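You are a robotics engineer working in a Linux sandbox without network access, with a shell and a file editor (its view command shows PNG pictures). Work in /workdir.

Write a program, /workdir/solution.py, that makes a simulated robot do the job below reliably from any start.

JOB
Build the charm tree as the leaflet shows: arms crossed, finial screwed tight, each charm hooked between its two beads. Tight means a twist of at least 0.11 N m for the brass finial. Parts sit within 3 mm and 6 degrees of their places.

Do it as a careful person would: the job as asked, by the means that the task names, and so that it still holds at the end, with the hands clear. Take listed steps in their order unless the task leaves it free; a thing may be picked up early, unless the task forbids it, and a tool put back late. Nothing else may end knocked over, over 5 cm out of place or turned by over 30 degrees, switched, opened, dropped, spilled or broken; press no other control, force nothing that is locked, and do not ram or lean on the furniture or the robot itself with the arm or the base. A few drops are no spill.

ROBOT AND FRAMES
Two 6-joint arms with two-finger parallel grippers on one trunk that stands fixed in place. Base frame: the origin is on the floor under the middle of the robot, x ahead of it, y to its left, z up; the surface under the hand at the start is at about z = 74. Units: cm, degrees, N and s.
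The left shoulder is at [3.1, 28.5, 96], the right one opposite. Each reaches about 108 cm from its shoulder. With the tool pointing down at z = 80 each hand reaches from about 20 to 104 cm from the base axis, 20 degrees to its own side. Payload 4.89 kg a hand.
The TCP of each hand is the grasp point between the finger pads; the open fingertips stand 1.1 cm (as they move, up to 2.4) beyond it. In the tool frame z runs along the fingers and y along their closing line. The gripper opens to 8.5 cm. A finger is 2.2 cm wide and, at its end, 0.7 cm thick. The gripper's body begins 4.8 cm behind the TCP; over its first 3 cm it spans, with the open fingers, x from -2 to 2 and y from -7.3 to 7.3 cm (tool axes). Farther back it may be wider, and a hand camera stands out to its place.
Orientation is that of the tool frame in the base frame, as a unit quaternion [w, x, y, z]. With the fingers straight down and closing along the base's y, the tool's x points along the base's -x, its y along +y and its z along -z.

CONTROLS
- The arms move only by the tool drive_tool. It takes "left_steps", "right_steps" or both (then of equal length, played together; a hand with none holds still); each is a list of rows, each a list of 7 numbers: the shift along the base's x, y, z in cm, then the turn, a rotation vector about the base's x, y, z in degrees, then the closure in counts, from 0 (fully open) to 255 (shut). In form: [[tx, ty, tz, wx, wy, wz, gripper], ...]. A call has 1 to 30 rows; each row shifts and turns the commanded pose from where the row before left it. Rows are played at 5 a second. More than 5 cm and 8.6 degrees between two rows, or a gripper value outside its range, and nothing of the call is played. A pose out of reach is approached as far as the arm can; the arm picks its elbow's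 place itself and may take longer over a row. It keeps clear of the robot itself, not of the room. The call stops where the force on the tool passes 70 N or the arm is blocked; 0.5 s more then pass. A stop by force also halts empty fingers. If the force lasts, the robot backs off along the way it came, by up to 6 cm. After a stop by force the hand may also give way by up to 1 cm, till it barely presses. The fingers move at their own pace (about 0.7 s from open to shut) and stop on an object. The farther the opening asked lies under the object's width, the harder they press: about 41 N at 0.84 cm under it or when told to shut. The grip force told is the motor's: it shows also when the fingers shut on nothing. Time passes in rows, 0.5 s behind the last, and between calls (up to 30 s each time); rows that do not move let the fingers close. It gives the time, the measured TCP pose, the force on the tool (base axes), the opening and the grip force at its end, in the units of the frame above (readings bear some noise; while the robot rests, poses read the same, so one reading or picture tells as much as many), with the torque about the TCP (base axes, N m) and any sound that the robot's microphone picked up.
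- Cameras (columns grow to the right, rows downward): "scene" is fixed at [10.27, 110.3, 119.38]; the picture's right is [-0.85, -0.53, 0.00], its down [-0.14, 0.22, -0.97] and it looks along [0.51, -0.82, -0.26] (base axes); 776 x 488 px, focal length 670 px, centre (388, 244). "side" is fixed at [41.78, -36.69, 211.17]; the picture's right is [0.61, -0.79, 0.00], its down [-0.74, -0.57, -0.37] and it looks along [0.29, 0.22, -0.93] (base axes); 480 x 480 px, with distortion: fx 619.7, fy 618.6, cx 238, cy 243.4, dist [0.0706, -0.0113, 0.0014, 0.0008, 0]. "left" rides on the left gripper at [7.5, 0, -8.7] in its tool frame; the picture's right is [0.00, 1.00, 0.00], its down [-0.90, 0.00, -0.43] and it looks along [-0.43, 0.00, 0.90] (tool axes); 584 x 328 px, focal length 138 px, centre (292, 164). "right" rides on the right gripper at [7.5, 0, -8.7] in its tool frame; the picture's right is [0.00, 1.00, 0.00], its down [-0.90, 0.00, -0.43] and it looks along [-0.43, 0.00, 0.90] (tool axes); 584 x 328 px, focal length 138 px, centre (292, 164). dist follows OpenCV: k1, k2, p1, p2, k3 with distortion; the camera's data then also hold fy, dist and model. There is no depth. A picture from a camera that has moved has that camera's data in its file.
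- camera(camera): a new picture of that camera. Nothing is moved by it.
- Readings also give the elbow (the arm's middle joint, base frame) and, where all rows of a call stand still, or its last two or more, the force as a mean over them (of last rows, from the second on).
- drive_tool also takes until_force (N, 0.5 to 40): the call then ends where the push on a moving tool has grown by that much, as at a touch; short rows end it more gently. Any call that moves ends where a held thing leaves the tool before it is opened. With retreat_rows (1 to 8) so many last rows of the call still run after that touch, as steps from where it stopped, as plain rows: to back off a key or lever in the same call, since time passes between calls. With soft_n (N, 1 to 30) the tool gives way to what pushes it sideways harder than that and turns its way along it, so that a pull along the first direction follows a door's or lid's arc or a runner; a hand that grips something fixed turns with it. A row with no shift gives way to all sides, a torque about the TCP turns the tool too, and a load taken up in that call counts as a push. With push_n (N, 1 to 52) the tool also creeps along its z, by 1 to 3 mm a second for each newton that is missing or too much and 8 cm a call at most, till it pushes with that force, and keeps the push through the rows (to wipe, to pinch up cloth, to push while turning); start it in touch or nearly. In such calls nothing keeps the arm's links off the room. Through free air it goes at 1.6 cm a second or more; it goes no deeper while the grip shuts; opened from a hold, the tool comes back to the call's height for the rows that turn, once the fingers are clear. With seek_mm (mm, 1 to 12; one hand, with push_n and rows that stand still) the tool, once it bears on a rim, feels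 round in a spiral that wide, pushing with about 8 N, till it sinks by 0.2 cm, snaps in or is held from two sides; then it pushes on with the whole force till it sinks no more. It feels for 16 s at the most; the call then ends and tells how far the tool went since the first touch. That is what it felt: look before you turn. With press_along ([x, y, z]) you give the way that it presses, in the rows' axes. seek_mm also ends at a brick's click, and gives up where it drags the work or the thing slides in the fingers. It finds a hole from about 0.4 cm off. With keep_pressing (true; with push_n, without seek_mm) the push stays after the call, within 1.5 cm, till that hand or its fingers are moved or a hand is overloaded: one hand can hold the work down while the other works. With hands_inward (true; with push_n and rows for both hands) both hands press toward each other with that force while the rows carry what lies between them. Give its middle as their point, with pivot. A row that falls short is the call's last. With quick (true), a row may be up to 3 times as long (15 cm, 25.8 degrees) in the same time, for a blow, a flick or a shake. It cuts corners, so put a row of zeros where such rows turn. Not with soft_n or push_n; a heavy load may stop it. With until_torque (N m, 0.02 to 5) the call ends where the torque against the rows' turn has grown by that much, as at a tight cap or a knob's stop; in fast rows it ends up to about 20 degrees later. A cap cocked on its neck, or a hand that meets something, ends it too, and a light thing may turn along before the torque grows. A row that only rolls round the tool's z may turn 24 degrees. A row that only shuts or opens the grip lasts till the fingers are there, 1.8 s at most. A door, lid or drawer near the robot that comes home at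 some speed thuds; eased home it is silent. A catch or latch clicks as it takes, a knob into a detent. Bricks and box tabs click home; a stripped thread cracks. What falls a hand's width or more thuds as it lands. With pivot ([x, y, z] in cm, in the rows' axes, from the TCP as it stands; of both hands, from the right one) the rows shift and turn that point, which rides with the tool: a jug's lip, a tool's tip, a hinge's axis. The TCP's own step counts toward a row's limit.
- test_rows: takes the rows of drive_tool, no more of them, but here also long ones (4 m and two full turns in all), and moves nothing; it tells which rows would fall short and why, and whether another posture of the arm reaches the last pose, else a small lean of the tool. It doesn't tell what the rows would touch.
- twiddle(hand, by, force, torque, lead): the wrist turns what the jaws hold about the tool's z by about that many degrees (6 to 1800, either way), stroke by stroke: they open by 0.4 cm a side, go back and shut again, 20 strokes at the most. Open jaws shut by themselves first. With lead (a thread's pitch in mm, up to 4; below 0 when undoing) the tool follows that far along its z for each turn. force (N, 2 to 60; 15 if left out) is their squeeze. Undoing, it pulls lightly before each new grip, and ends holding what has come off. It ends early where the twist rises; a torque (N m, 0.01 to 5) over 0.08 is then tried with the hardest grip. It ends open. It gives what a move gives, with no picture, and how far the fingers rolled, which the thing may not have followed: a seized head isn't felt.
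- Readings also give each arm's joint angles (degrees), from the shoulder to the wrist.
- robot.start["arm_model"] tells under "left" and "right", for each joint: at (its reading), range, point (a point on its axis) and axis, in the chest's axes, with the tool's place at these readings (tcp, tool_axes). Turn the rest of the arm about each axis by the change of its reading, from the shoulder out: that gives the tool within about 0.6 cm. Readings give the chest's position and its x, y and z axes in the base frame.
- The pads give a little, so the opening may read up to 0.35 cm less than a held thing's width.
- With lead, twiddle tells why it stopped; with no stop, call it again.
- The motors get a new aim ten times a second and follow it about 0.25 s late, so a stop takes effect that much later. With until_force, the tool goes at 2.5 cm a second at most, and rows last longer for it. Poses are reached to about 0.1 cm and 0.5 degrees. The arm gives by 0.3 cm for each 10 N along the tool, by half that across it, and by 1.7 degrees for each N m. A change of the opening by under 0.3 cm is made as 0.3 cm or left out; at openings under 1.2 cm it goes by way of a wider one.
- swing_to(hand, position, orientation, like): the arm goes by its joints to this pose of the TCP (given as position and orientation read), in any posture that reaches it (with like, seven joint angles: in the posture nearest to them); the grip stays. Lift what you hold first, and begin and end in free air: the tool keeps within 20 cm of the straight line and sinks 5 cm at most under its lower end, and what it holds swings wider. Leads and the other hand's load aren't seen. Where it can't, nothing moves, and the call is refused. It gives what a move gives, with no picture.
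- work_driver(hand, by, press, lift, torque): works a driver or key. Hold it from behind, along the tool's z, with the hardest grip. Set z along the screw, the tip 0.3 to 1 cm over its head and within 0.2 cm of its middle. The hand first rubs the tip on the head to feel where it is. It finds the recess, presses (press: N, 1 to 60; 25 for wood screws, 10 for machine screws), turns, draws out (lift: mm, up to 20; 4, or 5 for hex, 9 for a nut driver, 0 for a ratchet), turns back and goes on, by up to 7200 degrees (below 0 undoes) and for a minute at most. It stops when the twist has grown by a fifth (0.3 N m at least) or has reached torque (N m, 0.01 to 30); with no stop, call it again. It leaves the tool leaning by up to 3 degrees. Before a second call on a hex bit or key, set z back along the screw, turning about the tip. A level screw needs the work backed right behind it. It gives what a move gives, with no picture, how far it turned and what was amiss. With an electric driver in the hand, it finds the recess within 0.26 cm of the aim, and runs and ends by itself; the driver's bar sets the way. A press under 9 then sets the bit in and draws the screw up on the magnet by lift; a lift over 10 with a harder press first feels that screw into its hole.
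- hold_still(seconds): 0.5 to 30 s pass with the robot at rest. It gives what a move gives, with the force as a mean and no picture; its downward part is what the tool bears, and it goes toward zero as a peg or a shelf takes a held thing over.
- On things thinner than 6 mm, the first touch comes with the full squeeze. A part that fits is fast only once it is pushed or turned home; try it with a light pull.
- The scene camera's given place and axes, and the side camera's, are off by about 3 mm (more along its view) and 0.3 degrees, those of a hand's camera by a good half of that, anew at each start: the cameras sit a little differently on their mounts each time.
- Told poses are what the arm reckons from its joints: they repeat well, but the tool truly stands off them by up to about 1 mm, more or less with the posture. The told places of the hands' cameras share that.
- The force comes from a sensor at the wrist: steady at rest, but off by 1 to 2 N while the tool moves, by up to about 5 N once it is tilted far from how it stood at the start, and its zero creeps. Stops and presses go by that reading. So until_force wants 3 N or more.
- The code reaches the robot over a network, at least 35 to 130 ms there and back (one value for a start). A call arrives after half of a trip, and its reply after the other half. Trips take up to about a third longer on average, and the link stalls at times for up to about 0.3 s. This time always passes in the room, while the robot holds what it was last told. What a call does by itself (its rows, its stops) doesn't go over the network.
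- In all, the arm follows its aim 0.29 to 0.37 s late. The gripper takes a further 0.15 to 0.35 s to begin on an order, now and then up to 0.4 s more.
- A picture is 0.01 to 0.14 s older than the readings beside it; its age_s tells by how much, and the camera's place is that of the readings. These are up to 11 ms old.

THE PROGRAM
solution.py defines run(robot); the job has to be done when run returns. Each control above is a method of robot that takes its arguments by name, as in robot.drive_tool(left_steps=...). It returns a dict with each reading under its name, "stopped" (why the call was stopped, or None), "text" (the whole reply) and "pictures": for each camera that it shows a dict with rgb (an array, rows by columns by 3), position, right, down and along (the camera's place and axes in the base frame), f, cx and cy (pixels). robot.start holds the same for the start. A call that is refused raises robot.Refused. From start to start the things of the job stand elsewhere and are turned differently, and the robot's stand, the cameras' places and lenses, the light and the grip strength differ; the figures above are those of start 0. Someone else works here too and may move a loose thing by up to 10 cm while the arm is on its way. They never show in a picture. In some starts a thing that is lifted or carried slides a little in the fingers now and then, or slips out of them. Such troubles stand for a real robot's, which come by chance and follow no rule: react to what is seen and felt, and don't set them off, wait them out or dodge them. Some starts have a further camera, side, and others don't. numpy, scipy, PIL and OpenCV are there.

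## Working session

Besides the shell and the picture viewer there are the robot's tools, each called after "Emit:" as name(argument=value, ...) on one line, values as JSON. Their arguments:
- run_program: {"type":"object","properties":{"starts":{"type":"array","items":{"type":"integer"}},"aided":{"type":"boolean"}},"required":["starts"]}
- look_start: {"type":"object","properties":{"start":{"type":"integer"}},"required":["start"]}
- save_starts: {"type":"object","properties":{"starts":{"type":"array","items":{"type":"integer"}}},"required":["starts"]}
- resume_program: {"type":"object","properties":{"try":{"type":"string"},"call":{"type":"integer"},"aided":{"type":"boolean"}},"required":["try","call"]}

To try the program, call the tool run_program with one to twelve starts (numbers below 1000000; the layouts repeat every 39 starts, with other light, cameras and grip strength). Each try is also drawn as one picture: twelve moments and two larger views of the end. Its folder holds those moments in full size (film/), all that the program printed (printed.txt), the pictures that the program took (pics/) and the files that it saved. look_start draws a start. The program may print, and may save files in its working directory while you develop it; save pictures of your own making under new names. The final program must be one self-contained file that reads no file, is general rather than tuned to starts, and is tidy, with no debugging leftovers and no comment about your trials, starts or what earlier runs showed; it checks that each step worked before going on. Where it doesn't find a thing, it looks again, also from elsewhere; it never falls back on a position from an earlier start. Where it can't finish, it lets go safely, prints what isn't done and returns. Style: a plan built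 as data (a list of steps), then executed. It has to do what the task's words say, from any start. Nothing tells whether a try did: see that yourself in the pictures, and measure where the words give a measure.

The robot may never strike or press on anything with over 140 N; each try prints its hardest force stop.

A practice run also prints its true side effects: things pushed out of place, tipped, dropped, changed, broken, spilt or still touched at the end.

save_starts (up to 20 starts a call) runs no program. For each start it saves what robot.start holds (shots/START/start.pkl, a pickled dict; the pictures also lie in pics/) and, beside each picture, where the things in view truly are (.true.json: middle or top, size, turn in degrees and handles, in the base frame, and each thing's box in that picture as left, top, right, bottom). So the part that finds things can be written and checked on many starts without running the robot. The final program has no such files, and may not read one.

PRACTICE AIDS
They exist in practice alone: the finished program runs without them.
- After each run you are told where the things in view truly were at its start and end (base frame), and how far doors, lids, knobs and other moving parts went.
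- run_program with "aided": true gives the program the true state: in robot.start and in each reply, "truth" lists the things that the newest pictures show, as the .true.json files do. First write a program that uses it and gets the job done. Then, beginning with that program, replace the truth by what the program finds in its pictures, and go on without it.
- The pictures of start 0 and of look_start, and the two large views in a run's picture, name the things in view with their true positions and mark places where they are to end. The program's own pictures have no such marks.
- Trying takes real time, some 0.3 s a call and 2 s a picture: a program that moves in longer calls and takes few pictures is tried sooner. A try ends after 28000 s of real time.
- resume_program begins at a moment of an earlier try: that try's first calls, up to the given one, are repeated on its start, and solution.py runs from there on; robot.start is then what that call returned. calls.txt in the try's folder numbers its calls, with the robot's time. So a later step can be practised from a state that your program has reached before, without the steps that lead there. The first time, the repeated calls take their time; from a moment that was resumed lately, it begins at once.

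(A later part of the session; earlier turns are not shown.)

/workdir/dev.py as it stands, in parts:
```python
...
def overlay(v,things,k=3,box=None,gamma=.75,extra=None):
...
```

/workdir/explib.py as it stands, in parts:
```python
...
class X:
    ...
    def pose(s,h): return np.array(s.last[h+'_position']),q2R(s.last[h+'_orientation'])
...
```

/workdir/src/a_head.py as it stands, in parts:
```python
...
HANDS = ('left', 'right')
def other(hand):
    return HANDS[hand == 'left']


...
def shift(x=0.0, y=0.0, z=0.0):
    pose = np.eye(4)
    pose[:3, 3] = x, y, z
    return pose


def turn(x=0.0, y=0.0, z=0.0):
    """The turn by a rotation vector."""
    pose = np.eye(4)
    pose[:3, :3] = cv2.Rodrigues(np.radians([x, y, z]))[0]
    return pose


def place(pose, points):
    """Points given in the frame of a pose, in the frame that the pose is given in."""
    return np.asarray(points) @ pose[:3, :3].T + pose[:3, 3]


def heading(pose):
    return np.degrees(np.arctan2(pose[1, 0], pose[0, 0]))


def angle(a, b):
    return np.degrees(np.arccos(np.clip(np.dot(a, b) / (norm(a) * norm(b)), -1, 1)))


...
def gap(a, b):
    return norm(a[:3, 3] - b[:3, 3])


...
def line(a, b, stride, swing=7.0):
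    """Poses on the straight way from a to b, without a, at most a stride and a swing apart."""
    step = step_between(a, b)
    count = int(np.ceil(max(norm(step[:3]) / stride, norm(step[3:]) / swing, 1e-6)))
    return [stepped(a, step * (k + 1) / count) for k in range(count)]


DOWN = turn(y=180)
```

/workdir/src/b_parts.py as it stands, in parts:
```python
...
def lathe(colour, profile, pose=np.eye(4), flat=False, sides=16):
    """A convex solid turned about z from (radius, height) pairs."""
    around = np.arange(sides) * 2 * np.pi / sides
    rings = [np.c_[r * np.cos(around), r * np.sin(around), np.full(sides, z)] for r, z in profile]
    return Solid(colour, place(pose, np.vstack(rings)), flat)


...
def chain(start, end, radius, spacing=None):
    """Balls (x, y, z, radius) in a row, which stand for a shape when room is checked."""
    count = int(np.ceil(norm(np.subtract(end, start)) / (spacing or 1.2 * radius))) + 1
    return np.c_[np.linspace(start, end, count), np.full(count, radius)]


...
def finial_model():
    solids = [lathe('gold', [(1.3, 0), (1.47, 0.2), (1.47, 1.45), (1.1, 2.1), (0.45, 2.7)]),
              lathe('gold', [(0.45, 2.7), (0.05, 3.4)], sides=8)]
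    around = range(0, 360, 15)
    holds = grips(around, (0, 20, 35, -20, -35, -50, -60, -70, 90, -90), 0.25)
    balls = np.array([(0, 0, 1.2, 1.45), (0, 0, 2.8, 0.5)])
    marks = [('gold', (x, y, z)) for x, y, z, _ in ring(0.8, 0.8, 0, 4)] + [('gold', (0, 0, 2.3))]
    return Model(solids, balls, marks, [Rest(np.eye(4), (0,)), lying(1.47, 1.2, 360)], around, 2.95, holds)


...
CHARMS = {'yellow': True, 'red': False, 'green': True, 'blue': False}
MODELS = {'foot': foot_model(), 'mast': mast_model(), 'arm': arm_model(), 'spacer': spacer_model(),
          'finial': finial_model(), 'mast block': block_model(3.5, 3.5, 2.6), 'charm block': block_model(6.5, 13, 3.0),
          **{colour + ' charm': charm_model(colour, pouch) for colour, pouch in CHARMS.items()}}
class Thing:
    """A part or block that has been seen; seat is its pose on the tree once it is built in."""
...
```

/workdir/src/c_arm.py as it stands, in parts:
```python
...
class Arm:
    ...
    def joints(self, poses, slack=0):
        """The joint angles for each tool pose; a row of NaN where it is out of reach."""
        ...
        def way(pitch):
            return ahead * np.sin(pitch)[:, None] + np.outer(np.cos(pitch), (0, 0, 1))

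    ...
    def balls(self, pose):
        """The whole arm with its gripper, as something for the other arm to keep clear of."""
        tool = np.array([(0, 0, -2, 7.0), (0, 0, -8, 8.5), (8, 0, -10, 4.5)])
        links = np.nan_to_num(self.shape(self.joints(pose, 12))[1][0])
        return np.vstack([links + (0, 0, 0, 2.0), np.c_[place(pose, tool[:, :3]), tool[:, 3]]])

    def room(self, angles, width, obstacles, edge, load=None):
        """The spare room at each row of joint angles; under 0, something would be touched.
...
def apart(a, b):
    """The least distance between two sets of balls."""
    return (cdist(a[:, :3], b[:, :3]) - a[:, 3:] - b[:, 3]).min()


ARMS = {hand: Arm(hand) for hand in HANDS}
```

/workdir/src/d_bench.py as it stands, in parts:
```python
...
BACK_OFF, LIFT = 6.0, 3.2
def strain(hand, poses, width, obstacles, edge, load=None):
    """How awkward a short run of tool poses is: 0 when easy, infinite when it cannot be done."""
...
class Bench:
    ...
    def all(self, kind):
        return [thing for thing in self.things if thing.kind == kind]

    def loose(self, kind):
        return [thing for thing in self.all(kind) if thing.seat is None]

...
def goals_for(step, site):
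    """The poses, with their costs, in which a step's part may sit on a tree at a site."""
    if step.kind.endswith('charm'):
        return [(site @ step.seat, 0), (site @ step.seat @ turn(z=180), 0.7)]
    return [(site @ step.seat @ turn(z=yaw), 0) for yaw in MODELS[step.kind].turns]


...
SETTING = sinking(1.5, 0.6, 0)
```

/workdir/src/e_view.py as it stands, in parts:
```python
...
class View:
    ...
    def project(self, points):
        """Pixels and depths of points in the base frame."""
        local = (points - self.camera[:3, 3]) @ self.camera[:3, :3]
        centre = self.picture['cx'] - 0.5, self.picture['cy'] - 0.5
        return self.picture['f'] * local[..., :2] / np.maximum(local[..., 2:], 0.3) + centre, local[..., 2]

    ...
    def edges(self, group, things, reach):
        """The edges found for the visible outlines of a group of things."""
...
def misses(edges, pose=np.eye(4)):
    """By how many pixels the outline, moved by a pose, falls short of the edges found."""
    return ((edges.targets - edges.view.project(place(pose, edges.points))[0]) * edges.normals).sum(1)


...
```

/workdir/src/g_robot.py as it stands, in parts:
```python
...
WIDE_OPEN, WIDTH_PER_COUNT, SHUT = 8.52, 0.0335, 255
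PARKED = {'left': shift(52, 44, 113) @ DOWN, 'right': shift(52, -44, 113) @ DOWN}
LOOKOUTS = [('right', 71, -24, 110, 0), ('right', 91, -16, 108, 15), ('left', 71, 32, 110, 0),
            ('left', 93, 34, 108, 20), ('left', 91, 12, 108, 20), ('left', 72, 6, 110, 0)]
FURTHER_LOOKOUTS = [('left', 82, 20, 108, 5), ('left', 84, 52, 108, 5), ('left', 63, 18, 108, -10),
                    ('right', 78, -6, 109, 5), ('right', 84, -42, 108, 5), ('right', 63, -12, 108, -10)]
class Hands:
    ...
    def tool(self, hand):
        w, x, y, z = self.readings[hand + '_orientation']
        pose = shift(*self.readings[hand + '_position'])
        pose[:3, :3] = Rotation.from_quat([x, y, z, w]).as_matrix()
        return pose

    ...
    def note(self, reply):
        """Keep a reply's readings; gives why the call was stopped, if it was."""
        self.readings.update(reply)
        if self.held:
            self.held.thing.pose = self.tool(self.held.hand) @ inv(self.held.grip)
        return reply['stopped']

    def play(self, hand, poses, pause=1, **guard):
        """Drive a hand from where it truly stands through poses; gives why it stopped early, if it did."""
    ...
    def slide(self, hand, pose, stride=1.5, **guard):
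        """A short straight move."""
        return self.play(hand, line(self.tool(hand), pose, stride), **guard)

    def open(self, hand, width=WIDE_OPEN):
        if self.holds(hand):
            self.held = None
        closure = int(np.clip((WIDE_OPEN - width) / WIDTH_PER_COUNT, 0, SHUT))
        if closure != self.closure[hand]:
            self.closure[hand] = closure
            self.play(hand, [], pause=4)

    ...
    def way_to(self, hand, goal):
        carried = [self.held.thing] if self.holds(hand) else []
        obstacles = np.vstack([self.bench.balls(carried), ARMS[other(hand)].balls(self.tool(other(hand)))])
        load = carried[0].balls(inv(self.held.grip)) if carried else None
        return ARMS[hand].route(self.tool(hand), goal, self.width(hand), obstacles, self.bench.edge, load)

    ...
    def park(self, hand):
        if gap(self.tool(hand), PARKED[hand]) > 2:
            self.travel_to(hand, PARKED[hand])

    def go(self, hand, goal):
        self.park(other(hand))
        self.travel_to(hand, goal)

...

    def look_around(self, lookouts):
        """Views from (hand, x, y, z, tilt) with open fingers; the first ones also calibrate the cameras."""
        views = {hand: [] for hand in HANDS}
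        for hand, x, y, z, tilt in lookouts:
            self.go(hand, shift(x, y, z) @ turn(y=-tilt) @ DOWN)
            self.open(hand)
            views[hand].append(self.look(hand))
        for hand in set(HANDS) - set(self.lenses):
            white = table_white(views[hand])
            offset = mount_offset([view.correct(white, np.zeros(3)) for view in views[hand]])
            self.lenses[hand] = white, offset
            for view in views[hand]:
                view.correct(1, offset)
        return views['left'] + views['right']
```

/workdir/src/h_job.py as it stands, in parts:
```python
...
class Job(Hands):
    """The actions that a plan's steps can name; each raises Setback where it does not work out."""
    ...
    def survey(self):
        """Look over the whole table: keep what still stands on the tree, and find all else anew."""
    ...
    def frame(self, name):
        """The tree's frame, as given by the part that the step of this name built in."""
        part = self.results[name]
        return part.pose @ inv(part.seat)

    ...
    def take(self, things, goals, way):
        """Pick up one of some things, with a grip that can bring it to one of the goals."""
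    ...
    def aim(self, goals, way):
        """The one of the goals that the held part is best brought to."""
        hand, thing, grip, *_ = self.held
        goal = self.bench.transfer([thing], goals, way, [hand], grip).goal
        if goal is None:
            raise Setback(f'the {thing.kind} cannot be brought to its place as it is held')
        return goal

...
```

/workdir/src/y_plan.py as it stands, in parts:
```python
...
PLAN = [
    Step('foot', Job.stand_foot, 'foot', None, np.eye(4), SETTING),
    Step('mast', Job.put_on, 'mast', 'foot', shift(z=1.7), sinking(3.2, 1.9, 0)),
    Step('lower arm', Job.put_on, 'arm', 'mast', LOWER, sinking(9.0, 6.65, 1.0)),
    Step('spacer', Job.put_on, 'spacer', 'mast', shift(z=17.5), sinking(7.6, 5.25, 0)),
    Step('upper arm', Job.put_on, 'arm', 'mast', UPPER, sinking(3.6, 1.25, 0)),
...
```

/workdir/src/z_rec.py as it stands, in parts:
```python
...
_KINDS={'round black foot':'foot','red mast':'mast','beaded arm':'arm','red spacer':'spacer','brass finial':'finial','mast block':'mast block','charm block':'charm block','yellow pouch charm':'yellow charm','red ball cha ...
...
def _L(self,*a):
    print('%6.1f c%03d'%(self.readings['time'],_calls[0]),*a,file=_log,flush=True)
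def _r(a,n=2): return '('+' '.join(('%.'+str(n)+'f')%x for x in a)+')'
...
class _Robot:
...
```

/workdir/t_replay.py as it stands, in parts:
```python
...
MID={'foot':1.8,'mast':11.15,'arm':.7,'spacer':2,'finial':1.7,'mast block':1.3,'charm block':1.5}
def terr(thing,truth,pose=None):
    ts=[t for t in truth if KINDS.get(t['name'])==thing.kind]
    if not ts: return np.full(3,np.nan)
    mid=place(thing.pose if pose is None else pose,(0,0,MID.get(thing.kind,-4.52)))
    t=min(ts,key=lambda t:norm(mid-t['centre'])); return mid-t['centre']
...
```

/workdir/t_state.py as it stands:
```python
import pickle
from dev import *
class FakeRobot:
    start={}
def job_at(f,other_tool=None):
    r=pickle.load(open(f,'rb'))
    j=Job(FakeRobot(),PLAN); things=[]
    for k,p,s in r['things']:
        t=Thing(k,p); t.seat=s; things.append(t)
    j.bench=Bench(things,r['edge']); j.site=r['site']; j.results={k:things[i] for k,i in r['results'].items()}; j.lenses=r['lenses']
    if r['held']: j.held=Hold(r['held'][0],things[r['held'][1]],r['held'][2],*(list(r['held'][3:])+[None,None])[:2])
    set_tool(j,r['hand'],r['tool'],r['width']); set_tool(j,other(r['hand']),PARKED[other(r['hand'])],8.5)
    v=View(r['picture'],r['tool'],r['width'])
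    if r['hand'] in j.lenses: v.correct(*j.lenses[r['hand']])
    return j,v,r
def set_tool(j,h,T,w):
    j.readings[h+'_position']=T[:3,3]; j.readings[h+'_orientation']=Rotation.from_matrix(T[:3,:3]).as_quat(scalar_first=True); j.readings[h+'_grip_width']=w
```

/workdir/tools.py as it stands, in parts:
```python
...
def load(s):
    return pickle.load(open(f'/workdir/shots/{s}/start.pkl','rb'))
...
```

```bash
cd /workdir; cat t_replay.py; python3 - <<'E'
import glob,re
for f in sorted(glob.glob('runs/01[23]_start*/log.txt')):
    out=[];n=0;name=None
    for l in open(f):
        if '== STEP' in l: name=l.split('STEP ')[1].split(' real')[0]; n=0
        if 'stop:' in l and 'FORCE' in l: n+=1
        if 'fitted' in l:
            if n>1 or 'False' in l: out.append(f"{name}:{n}{'F' if 'False' in l else ''}")
            n=0
    print(f[5:-8],out)
E
```

```text
from t_state import *
from t_find import load_views
import glob,sys
MID={'foot':1.8,'mast':11.15,'arm':.7,'spacer':2,'finial':1.7,'mast block':1.3,'charm block':1.5}
def terr(thing,truth,pose=None):
    ts=[t for t in truth if KINDS.get(t['name'])==thing.kind]
    if not ts: return np.full(3,np.nan)
    mid=place(thing.pose if pose is None else pose,(0,0,MID.get(thing.kind,-4.52)))
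    t=min(ts,key=lambda t:norm(mid-t['centre'])); return mid-t['centre']
def replay(folder,out,verbose=False):
    lenses=load_views(folder)[1]; last=None; hover=np.zeros(3)
    for f in sorted(glob.glob(folder+'/v[0-9]*.pkl'))[6:]:
        j,v,r=job_at(f); v=View(r['picture'],r['tool'],r['width']).correct(*lenses[r['hand']]); j.lenses=lenses
        R=r['tool'][:3,:3]; flat=lambda e:np.r_[(e*(1,1,0))@R[:,1], np.cross(R[:,1],(0,0,1))@e, e[2]]
        tag=r['tag'].split('-')[0]
        if tag=='take' and not j.held:
            p=place(r['tool'],(0,0,7.5)); t=min([t for t in j.bench.things if t.seat is None and 'block' not in t.kind],key=lambda t:(norm(t.balls()[:,:3]-p,axis=1)).min())
            if norm(terr(t,r['truth']))>1: continue
            try: j.locate_loose(t,v) if hasattr(j,'locate_loose') else j.locate([t],v,(0.4,0.4,0,0,0,2 if t.kind=='arm' else 0))
            except Setback as e: print(f,e)
            out.setdefault('hover '+t.kind.split()[-1],[]).append((flat(terr(t,r['truth'])),f))
        elif tag=='take':
            t=j.held.thing; e0=terr(t,r['truth']); true=shift(*-e0)@t.pose
            last=j.seen_in_hand(v,inv(r['tool'])@true); ref=inv(r['tool'])@true
            out.setdefault('grip '+t.kind.split()[-1],[]).append((step_between(shift(z=-1.4)@ref,shift(z=-1.4)@last)[[0,2,4]],f))
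        elif tag in('build_in','set_down') and j.held and last is not None:
            t=j.held.thing; now=j.seen_in_hand(v,last)
            P=now@inv(last)@ref
            out.setdefault('slide '+t.kind.split()[-1],[]).append((np.r_[(terr(t,r['truth'],r['tool']@P)@R)[[0,2]],step_between(last,now)[4]],f))
            if tag=='build_in':
                step=next(s for s in PLAN if s.name not in j.results and s.kind)
                part=j.results[step.on]; focus=(j.frame(step.on)@step.seat@step.way[1])[:3,3]
                try: j.locate_tree(step.on,v,focus)
                except Setback as e: print(f,e)
                e=terr(part,r['truth'])
                if part.kind=='mast':
                    e=e+(place(part.pose,(0,0,22))-place(part.pose,(0,0,11.15)))*(1,1,0)
                out.setdefault('tree '+part.kind,[]).append((flat(e),f))
if __name__=='__main__':
    np.set_printoptions(precision=2,suppress=True,linewidth=200)
    out={}
    for folder in sys.argv[1:]: replay(folder,out)
    for k in sorted(out):
        a=np.array([x for x,f in out[k]]); ok=np.isfinite(a).all(1); a=a[ok]; fs=[f for (x,f),o in zip(out[k],ok) if o]
        w=np.argmax(abs(a[:,:2]).max(1))
        print('%-13s n%3d'%(k,len(a)),'mean',a.mean(0),'sd',a.std(0),'worst',a[w],fs[w][5:])
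012_start1 ['mast:13F', 'mast:13F', 'mast:13F', 'mast:13F', 'mast:13F', 'mast:13F', 'mast:13F', 'mast:13F']
012_start24 ['mast:2', 'spacer:13']
012_start4 ['mast:4', 'spacer:3']
012_start9 ['foot:4', 'finial:5']
013_start1 ['mast:13F', 'mast:13F', 'mast:13F']
013_start10 ['mast:5', 'finial:7', 'second yellow charm:6']
013_start11 ['finial:2']
013_start12 ['finial:2']
013_start13 ['mast:6', 'spacer:3']
013_start14 ['finial:13F']
013_start2 []
013_start3 ['mast:3']
013_start5 []
013_start6 ['spacer:2']
013_start7 []
013_start8 ['spacer:4']
```

```bash
cd /workdir; cat lib.py; time OMP_NUM_THREADS=1 python3 t_replay.py runs/013_start{2,3,5,6,7,8,10,11,12,13,14} 2>&1 | tail -40
```

```text
import glob as _g
for _f in sorted(_g.glob('/workdir/src/[a-y]_*.py')): exec(compile(open(_f).read(),_f,'exec'))
grip arm      n 23 mean [ 0.02 -0.02 -0.3 ] sd [0.09 0.09 0.44] worst [-0.08  0.22 -0.36] 013_start10/v029.pkl
grip charm    n 92 mean [-0.06  0.07 -0.2 ] sd [0.06 0.05 0.58] worst [-0.05  0.2  -0.59] 013_start3/v076.pkl
grip finial   n 11 mean [-0.12 -0.    0.03] sd [0.06 0.06 0.3 ] worst [-0.21 -0.   -0.34] 013_start11/v034.pkl
grip foot     n 11 mean [-0.09  0.01  0.21] sd [0.05 0.04 0.08] worst [-0.17  0.03  0.13] 013_start10/v009.pkl
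grip mast     n 11 mean [-0.08  0.19 -0.49] sd [0.06 0.05 0.14] worst [-0.13  0.31 -0.83] 013_start2/v022.pkl
grip spacer   n 11 mean [-0.05  0.01 -0.93] sd [0.06 0.08 1.25] worst [-0.14  0.19 -2.89] 013_start5/v033.pkl
hover arm     n 47 mean [-0.02 -0.01  0.  ] sd [0.07 0.07 0.  ] worst [-0.18 -0.    0.  ] 013_start8/v027.pkl
hover charm   n184 mean [ 0.02  0.02 -0.02] sd [0.06 0.07 0.  ] worst [ 0.22 -0.14 -0.02] 013_start6/v049.pkl
hover finial  n 22 mean [-0.    0.13  0.  ] sd [0.05 0.08 0.  ] worst [-0.    0.31  0.  ] 013_start11/v033.pkl
hover foot    n 23 mean [0.01 0.08 0.  ] sd [0.06 0.06 0.  ] worst [0.02 0.18 0.  ] 013_start10/v008.pkl
hover mast    n 22 mean [0.01 0.13 0.05] sd [0.05 0.08 0.  ] worst [0.03 0.25 0.05] 013_start7/v013.pkl
hover spacer  n 22 mean [-0.01  0.03  0.  ] sd [0.05 0.1  0.  ] worst [ 0.04 -0.22  0.  ] 013_start10/v022.pkl
slide arm     n 22 mean [ 0.01 -0.02  0.15] sd [0.07 0.06 0.5 ] worst [ 0.16 -0.19  0.87] 013_start14/v020.pkl
slide charm   n 87 mean [-0.03  0.03  0.21] sd [0.09 0.09 0.5 ] worst [ 0.12 -0.42  0.84] 013_start14/v043.pkl
slide finial  n 12 mean [-0.01  0.09 -0.04] sd [0.07 0.08 0.29] worst [-0.02  0.21  0.28] 013_start2/v043.pkl
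slide mast    n 11 mean [-0.04 -0.    0.23] sd [0.05 0.05 0.29] worst [-0.13  0.04  0.5 ] 013_start3/v015.pkl
slide spacer  n 11 mean [ 0.06  0.09 -0.74] sd [0.08 0.11 1.77] worst [ 0.02  0.24 -1.09] 013_start3/v025.pkl
tree arm      n 87 mean [0.01 0.02 0.02] sd [0.06 0.08 0.02] worst [-0.09  0.26  0.01] 013_start10/v102.pkl
tree foot     n 11 mean [0.01 0.13 0.  ] sd [0.1  0.06 0.  ] worst [-0.11  0.23  0.  ] 013_start13/v015.pkl
tree mast     n 45 mean [ 0.02 -0.03  0.05] sd [0.09 0.07 0.  ] worst [ 0.11 -0.2   0.05] 013_start10/v020.pkl
real	0m45.297s
user	0m44.445s
sys	0m0.616s
```

```bash
cd /workdir; cat > t_zoom.py <<'E'
"""t_zoom.py kind tagprefix folders... : zoomed crops around a thing with the model at its TRUE place"""
import sys,glob
from t_replay import *
kind,tag,held=sys.argv[1],sys.argv[2],int(sys.argv[3]); ims=[]; half=int(sys.argv[4]); k=int(sys.argv[5])
for folder in sys.argv[6:]:
    n=0
    for f in sorted(glob.glob(folder+'/v[0-9]*.pkl'))[6:]:
        j,v,r=job_at(f)
        if not r['tag'].startswith(tag) or bool(j.held)!=bool(held): continue
        p=place(r['tool'],(0,0,3))
        t=j.held.thing if held else min([t for t in j.bench.things if 'block' not in t.kind],key=lambda t:(norm(t.balls()[:,:3]-p,axis=1)).min())
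        if not t.kind.endswith(kind): continue
        t.pose=shift(*-terr(t,r['truth']))@t.pose
        c=v.project(place(t.pose,(0,0,MID.get(t.kind,-4.52))))[0].astype(int); c=np.clip(c,half,(583-half,327-half))
        box=(c[0]-half,c[1]-half,c[0]+half,c[1]+half)
        ims.append(overlay(v,[t],k,box,gamma=.6)); n+=1
        if n>=2: break
w=1500//(2*half*k)
while len(ims)%w: ims.append(ims[0]*0)
cv2.imwrite('v/a.png',np.vstack([np.hstack(ims[i:i+w]) for i in range(0,len(ims),w)])[...,::-1])
E
OMP_NUM_THREADS=1 python3 t_zoom.py finial take 0 28 6 runs/013_start{11,14,6,8}
```

```text
(no output)
```

View /workdir/v/a.png

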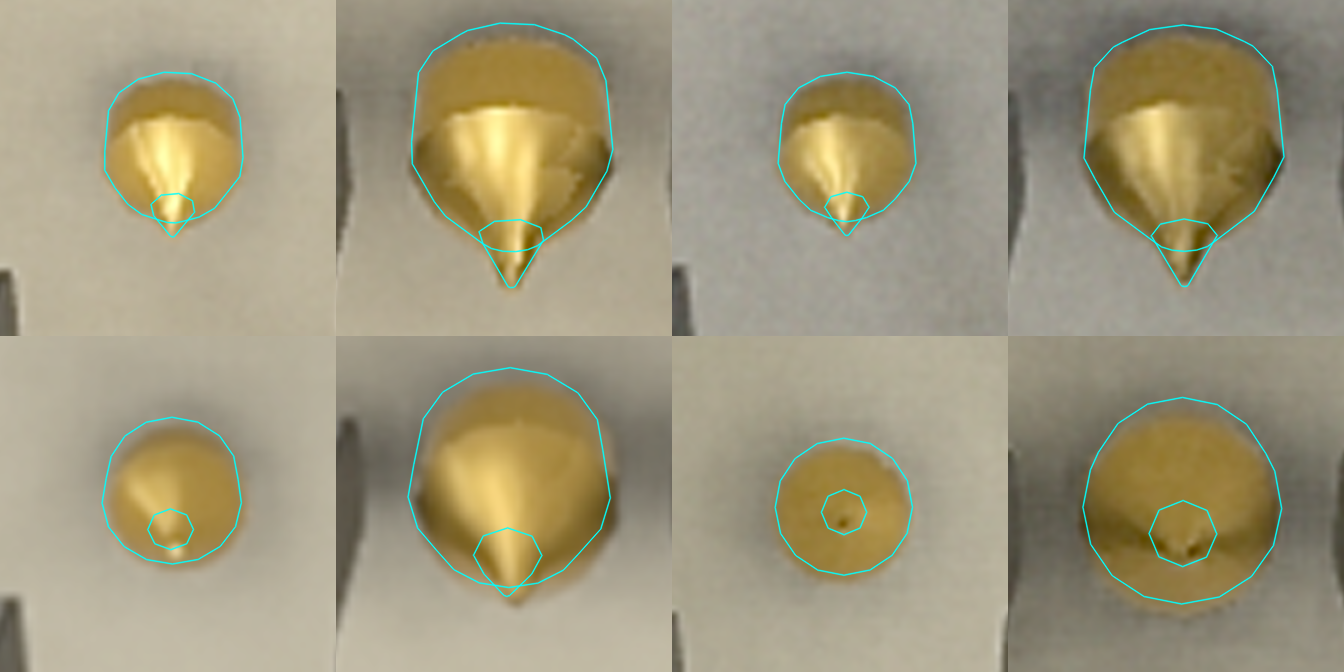

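```bash
cd /workdir; cat > t_prof.py <<'E'
import sys,glob
from t_replay import *
import matplotlib; matplotlib.use('Agg'); import matplotlib.pyplot as plt
fig,axs=plt.subplots(1,2,figsize=(14,9))
for ax,kind,H in zip(axs,('finial','spacer'),(3.4,4)):
  P=[]
  for f in [f for d in sorted(glob.glob('runs/013_start*')) for f in sorted(glob.glob(d+'/v0[0-4]*.pkl'))[6:]]:
    r=pickle.load(open(f,'rb'))
    if r['tag'].startswith('look_around'): continue
    j,v,r=job_at(f); t=j.bench.all(kind)
    if not t: continue
    t=t[0]; e=terr(t,r['truth'])
    if not np.isfinite(e).all() or norm(e)>.6 or (j.held and j.held.thing is t): continue
    t.pose=shift(*(place(t.pose,(0,0,MID[kind]))-e))@shift(z=-MID[kind])
    if gap(t.pose,v.camera)>22: continue
    for ed in v.edges([t],j.bench.things,3):
        for px,w,p in zip(ed.targets,ed.weights,ed.points):
            if w<.7: continue
            d=v.camera[:3,:3]@np.r_[(px-(291.5,163.5))/v.picture['f'],1]; d/=norm(d); o=v.camera[:3,3]-t.pose[:3,3]
            s=(p-v.camera[:3,3])@d+np.linspace(-.15,.15,3); q=o+s[:,None]*d
            P.append(np.c_[norm(q[:,:2],axis=1),q[:,2]][1])
  P=np.array(P); ax.plot(*P.T,'.',ms=1.5,alpha=.4); ax.set_aspect('equal'); ax.grid()
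  for s in MODELS[kind].solids: ax.plot(norm(s.points[:,:2],axis=1),s.points[:,2],'r-')
plt.tight_layout(); plt.savefig('v/a.png',dpi=80)
E
OMP_NUM_THREADS=1 python3 t_prof.py 2>&1 | tail -3
```

```text
    import matplotlib; matplotlib.use('Agg'); import matplotlib.pyplot as plt
    ^^^^^^^^^^^^^^^^^
ModuleNotFoundError: No module named 'matplotlib'
```

```bash
cd /workdir; python3 - <<'E'
s=open('t_prof.py').read()
s=s.replace("import matplotlib; matplotlib.use('Agg'); import matplotlib.pyplot as plt\nfig,axs=plt.subplots(1,2,figsize=(14,9))\n","axs=[np.full((900,450,3),255,np.uint8) for _ in 'ab']\npx_=lambda r,z:(int(20+r*200),int(860-z*200))\n")
s=s[:s.index("  P=np.array(P)")]+'''  for g in np.arange(0,4.1,.5): cv2.line(ax,px_(0,g),px_(2,g),(200,200,200)); cv2.line(ax,px_(g,0),px_(g,4),(200,200,200))
  for r_,z in P: cv2.circle(ax,px_(r_,z),1,(200,80,0),-1)
  for s in MODELS[kind].solids: cv2.polylines(ax,[np.array([px_(norm(p[:2]),p[2]) for p in s.points])],False,(0,0,255),1)
  P=np.array(P); print(kind,len(P),[(round(z,2),round(float(np.median(P[abs(P[:,1]-z)<.12,0])),2),int((abs(P[:,1]-z)<.12).sum())) for z in np.arange(0,H+.1,.25) if (abs(P[:,1]-z)<.12).sum()>5])
cv2.imwrite('v/a.png',np.hstack(axs))
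'''
open('t_prof.py','w').write(s)
E
OMP_NUM_THREADS=1 python3 t_prof.py 2>&1 | tail -3 | sed 's/np.float64//g'
```

```text
finial 7352 [((0.0), 1.21, 299), ((0.25), 1.4, 2245), ((0.5), 1.46, 197), ((0.75), 1.47, 201), ((1.0), 1.47, 204), ((1.25), 1.48, 182), ((1.5), 1.51, 2408), ((1.75), 1.39, 166), ((2.0), 1.13, 325), ((2.25), 1.16, 380), ((2.5), 0.79, 88), ((2.75), 0.46, 109), ((3.0), 0.3, 152), ((3.25), 0.16, 184)]
spacer 4537 [((0.0), 1.02, 267), ((0.25), 1.19, 1232), ((0.5), 1.2, 170), ((0.75), 1.21, 162), ((1.0), 1.2, 153), ((1.25), 1.23, 158), ((1.5), 1.22, 140), ((1.75), 1.23, 136), ((2.0), 1.24, 118), ((2.25), 1.24, 132), ((2.5), 1.24, 109), ((2.75), 1.24, 122), ((3.0), 1.24, 111), ((3.25), 1.24, 93), ((3.5), 1.23, 103), ((3.75), 1.18, 861), ((4.0), 1.01, 358)]
```

View /workdir/v/a.png

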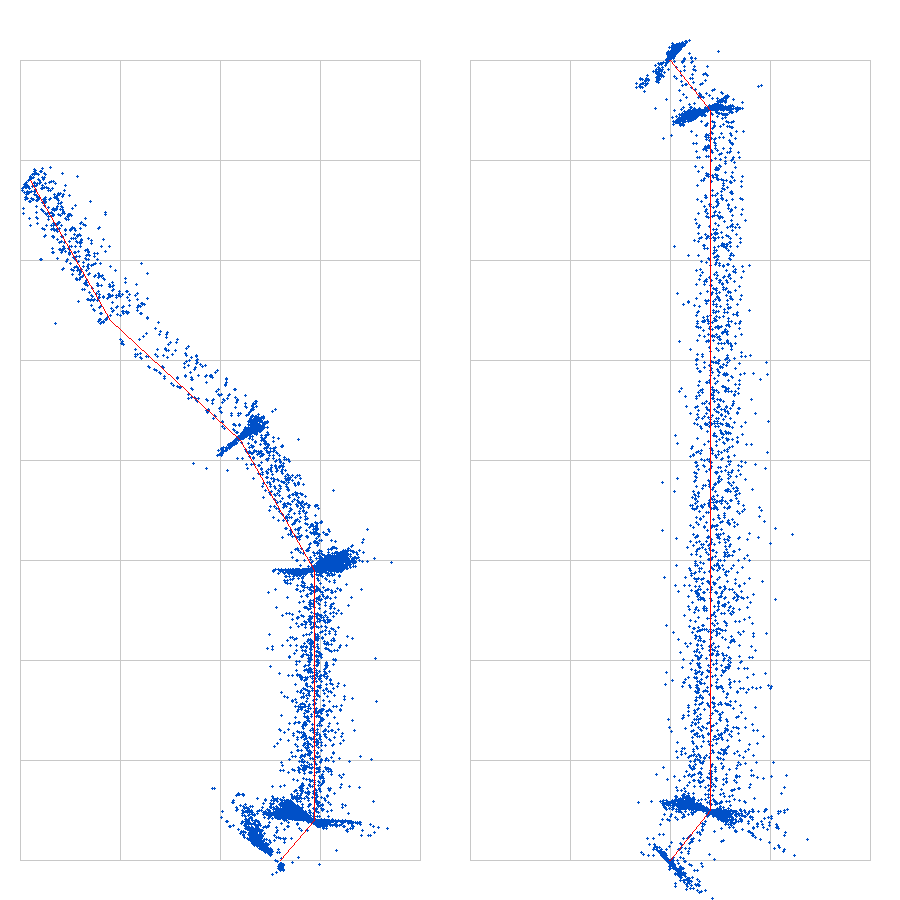

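```bash
cd /workdir; cat > t_prof2.py <<'E'
import sys,glob
from t_replay import *
data=[]
for f in [f for d in sorted(glob.glob('runs/013_start*')) for f in sorted(glob.glob(d+'/v0[0-5]*.pkl'))[6:]]:
    r=pickle.load(open(f,'rb'))
    if r['tag'].startswith('look_around'): continue
    j,v,r=job_at(f); t=j.bench.all('finial')
    if not t: continue
    t=t[0]; e=terr(t,r['truth'])
    if not np.isfinite(e).all() or norm(e)>.6 or (j.held and j.held.thing is t): continue
    t.pose=shift(*(place(t.pose,(0,0,1.7))-e))@shift(z=-1.7)
    if gap(t.pose,v.camera)<22: data.append((j,v,t))
print(len(data))
zs=np.array([0,.3,.6,1.0,1.4,1.7,2.1,2.4,2.7]); rs=np.array([1.15,1.35,1.46,1.48,1.5,1.45,1.18,.85,.47])
for it in range(5):
    M=MODELS['finial']._replace(solids=[lathe('gold',zip(rs,zs),sides=24),MODELS['finial'].solids[1]]); P=[]
    for j,v,t in data:
        t.model=M
        for ed in v.edges([t],j.bench.things,2):
            m=misses(ed)*v.project(ed.points)[1]/v.picture['f']; z=ed.points[:,2]-t.pose[2,3]
            P.append(np.c_[z,m][ed.weights>.7])
    P=np.vstack(P); d=np.array([np.median(P[abs(P[:,0]-z)<.15,1]) if (abs(P[:,0]-z)<.15).sum()>20 else 0 for z in zs])
    print(np.round(rs,2),np.round(d,2),[(abs(P[:,0]-z)<.15).sum().item() for z in zs]); rs=rs+d
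E
OMP_NUM_THREADS=1 python3 t_prof2.py 2>&1 | tail -7
```

```text
234
[1.15 1.35 1.46 1.48 1.5  1.45 1.18 0.85 0.47] [-0.03  0.07  0.03 -0.01  0.   -0.    0.01  0.03  0.05] [652, 591, 1755, 277, 1613, 2090, 616, 149, 94]
[1.12 1.42 1.49 1.47 1.5  1.45 1.19 0.88 0.52] [-0.06  0.01 -0.01 -0.03  0.   -0.    0.01  0.    0.02] [365, 1666, 1228, 284, 1566, 1983, 650, 155, 113]
[1.06 1.43 1.48 1.44 1.5  1.45 1.2  0.89 0.54] [-0.07  0.   -0.01 -0.03  0.   -0.    0.01  0.01  0.02] [195, 2150, 867, 282, 1663, 1903, 703, 144, 118]
[0.99 1.43 1.48 1.41 1.5  1.45 1.21 0.9  0.56] [-0.04 -0.   -0.   -0.02  0.   -0.    0.    0.    0.01] [138, 2298, 759, 277, 1735, 1811, 731, 145, 104]
[0.95 1.43 1.48 1.4  1.51 1.44 1.21 0.9  0.57] [-0.04  0.   -0.   -0.02  0.   -0.    0.   -0.    0.01] [105, 2343, 744, 267, 1837, 1663, 787, 142, 107]
```

```bash
cd /workdir; python3 - <<'E'
s=open('src/b_parts.py').read()
s=s.replace("[(1.3, 0), (1.47, 0.2), (1.47, 1.45), (1.1, 2.1), (0.45, 2.7)]),","[(1.1, 0), (1.42, 0.3), (1.48, 0.6), (1.49, 1.55), (1.2, 2.1), (0.52, 2.7)], sides=24),")
s=s.replace("[(0.45, 2.7), (0.05, 3.4)]","[(0.52, 2.7), (0.05, 3.4)]")
open('src/b_parts.py','w').write(s)
E
OMP_NUM_THREADS=1 python3 t_replay.py runs/013_start{2,3,5,6,7,8,10,11,12,13,14} 2>&1 | grep finial
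cat > t2.py <<'E'
from t_state import *
import time
np.set_printoptions(precision=1,suppress=True,linewidth=200)
j,v,r=job_at('runs/013_start10/v046.pkl'); h=r['hand']
step=next(s for s in PLAN if s.name not in j.results and s.kind)
S=shift(z=LIFT)@r['tool']; set_tool(j,h,S,r['width']); j.held.thing.pose=S@inv(j.held.grip)
goal=j.aim(goals_for(step,j.frame(step.on)),step.way); T=goal@step.way[0]@j.held.grip
A=ARMS[h]; print(step.name,goal[:3,3],heading(goal),T[:3,3],T[:3,2],A.joints([S,T]))
obst=np.vstack([j.bench.balls([j.held.thing]),ARMS['left'].balls(PARKED['left'])]); load=j.held.thing.balls(inv(j.held.grip))
print(A.room(A.joints([S,T]),r['width'],obst,j.bench.edge,load))
for up in (3,6,10):
  for back in (0,5):
    P=shift(z=up)@T@shift(z=-back); a=A.joints(P); print(up,back,a,None if np.isnan(a).any() else A.room(a,r['width'],obst,j.bench.edge,load))
t=time.time(); print(j.way_to(h,T) is None,time.time()-t)
E
OMP_NUM_THREADS=1 python3 t2.py
```

```text
grip finial   n 11 mean [-0.05  0.02  0.39] sd [0.06 0.04 0.48] worst [-0.17 -0.02 -0.06] 013_start8/v034.pkl
hover finial  n 22 mean [-0.    0.03  0.  ] sd [0.06 0.07 0.  ] worst [-0.04  0.17  0.  ] 013_start8/v032.pkl
slide finial  n 12 mean [-0.    0.08  0.18] sd [0.07 0.06 0.29] worst [-0.03  0.17 -0.29] 013_start14/v036.pkl
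second yellow charm [ 81.4 -10.6  90.4] -134.49918877131472 [84.3 -7.9 94.4] [-0.1  0.1 -1. ] [[ -1.8  55.3  42.8  88.6  93.6 -18.9]
 [ 12.1  60.3  26.6  81.4  81.7  56.2]]
[0.7 1.9]
3 0 [[12.1 61.3 20.2 76.  81.7 56.2]] [1.4]
3 5 [[nan nan nan nan nan nan]] None
6 0 [[nan nan nan nan nan nan]] None
6 5 [[nan nan nan nan nan nan]] None
10 0 [[nan nan nan nan nan nan]] None
10 5 [[nan nan nan nan nan nan]] None
True 2.700044631958008
```

```bash
cd /workdir; cat build.py; cat > src/z_drop.py <<'E'


def close_lookouts(self, point, count=3):
    obstacles = np.vstack([self.bench.balls(), (*point, 3.0)])
    options = []
    for hand, yaw, tilt, back in product(HANDS, range(0, 360, 30), (-25, 0, 25, 50), (6, 10, 15)):
        pose = shift(*point) @ turn(z=yaw) @ turn(y=-tilt) @ DOWN @ shift(z=-back)
        sight = place(pose, (7.5, 0, -8.7)) - point
        sight /= norm(sight)
        cost = strain(hand, [pose], WIDE_OPEN, obstacles, self.bench.edge) + back / 5
        cost += 5 * (apart(chain(point + 3 * sight, point + 14 * sight, 1.0), self.bench.balls()) < 0) + 3 * (sight[2] < 0.55)
        if cost < np.inf:
            options.append((cost, hand, pose, sight))
    chosen = []
    while options and len(chosen) < count:
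        chosen.append(min(options, key=lambda o: o[0] + sum(0.5 * (o[1] != c[1]) + max(0, 50 - angle(o[3], c[3])) / 8 for c in chosen)))
    return [(hand, pose) for _, hand, pose, _ in chosen]


def run(robot):
    robot = _Robot(robot)
    job = Job(robot, PLAN); job.survey()
    rng = np.random.default_rng(int(abs(job.bench.all('foot')[0].pose[0, 3]) * 100))
    foot = job.bench.all('foot')[0]
    for kind in ['spacer', 'finial', 'arm', 'mast'] + [c + ' charm' for c in CHARMS] * 2:
        try:
            z = {'mast': 79, 'arm': 99, 'spacer': 99, 'finial': 99}.get(kind, 93)
            x, y = rng.uniform(job.bench.edge + 10, job.bench.edge + 18), rng.uniform(-8, 20)
            goals = [(shift(x + dx, y + dy, z + 4) @ turn(z=yaw), 0) for yaw in (45, 135, 225, 315) for dx, dy in ((0, 0), (0, 10), (0, -10))]
            job.take(job.bench.loose(kind), goals, SETTING)
            hand, thing = job.held.hand, job.held.thing
            goal = job.aim(goals, SETTING) @ job.held.grip
            job.park(other(hand))
            way = np.vstack(job.way_to(hand, goal))
            k = int(len(way) * max(0, rng.uniform(-0.25, 1)))
            poses = [job.tool(hand)]
            for pose in way[:k + 1:2]: poses += line(poses[-1], pose, 4.5, 8.4)
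            job.play(hand, poses[1:], pause=0)
            _L(job, 'DROP', kind, _r(thing.pose[:3, 3], 1))
            job.open(hand, thing.model.width + 1.0); job.bench.things.remove(thing)
            job.slide(hand, job.tool(hand) @ shift(z=-3)); job.note(robot.hold_still(seconds=3))
            job.look(hand)
        except (Setback, TypeError, ValueError) as e:
            _L(job, 'FAILED', kind, e)
            if job.held: job.bench.things.remove(job.held.thing); job.open(job.held.hand)
    seen = {}
    for look in LOOKOUTS + FURTHER_LOOKOUTS:
        job.look_around([look])
    truth = robot.camera(camera='scene').get('truth') or []
    _pk.dump(truth, open('truth.pkl', 'wb'))
    for t in truth:
        _L(job, 'TRUE', t['name'], t['centre'], t['yaw'], t.get('tilt'))
    for t in truth:
        if t['name'] in _KINDS and 'charm' in t['name'] and 'block' not in t['name'] and t.get('tilt', 0) < 20 and t['centre'][2] > 74:
            job.bench.things.append(Thing(_KINDS[t['name']], shift(*t['centre']) @ shift(z=4.5)))
    for t in truth:
        if t['name'] in _KINDS and t.get('tilt', 0) > 20 and t['centre'][2] > 74:
            for hand, pose in close_lookouts(job, np.array(t['centre'])):
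                try:
                    job.go(hand, pose); job.open(hand); _L(job, 'CLOSE', t['name'], t['centre']); job.look(hand)
                except Setback as e:
                    pass
    for hand in HANDS: job.park(hand)
E
python3 build.py z_rec z_drop && python3 -c "import solution"; rm -f log.txt
```

```text
import sys,glob,os
mode=sys.argv[1] if len(sys.argv)>1 else 'final'
files=[f for f in sorted(glob.glob('/workdir/src/[a-y]_*.py'))]
def text(extra=()): return ''.join(open(f).read() for f in files+[f'/workdir/src/{e}.py' for e in extra])
if __name__=='__main__':
    open('/workdir/solution.py','w').write(text(sys.argv[1:] if mode!='final' else ()))
```

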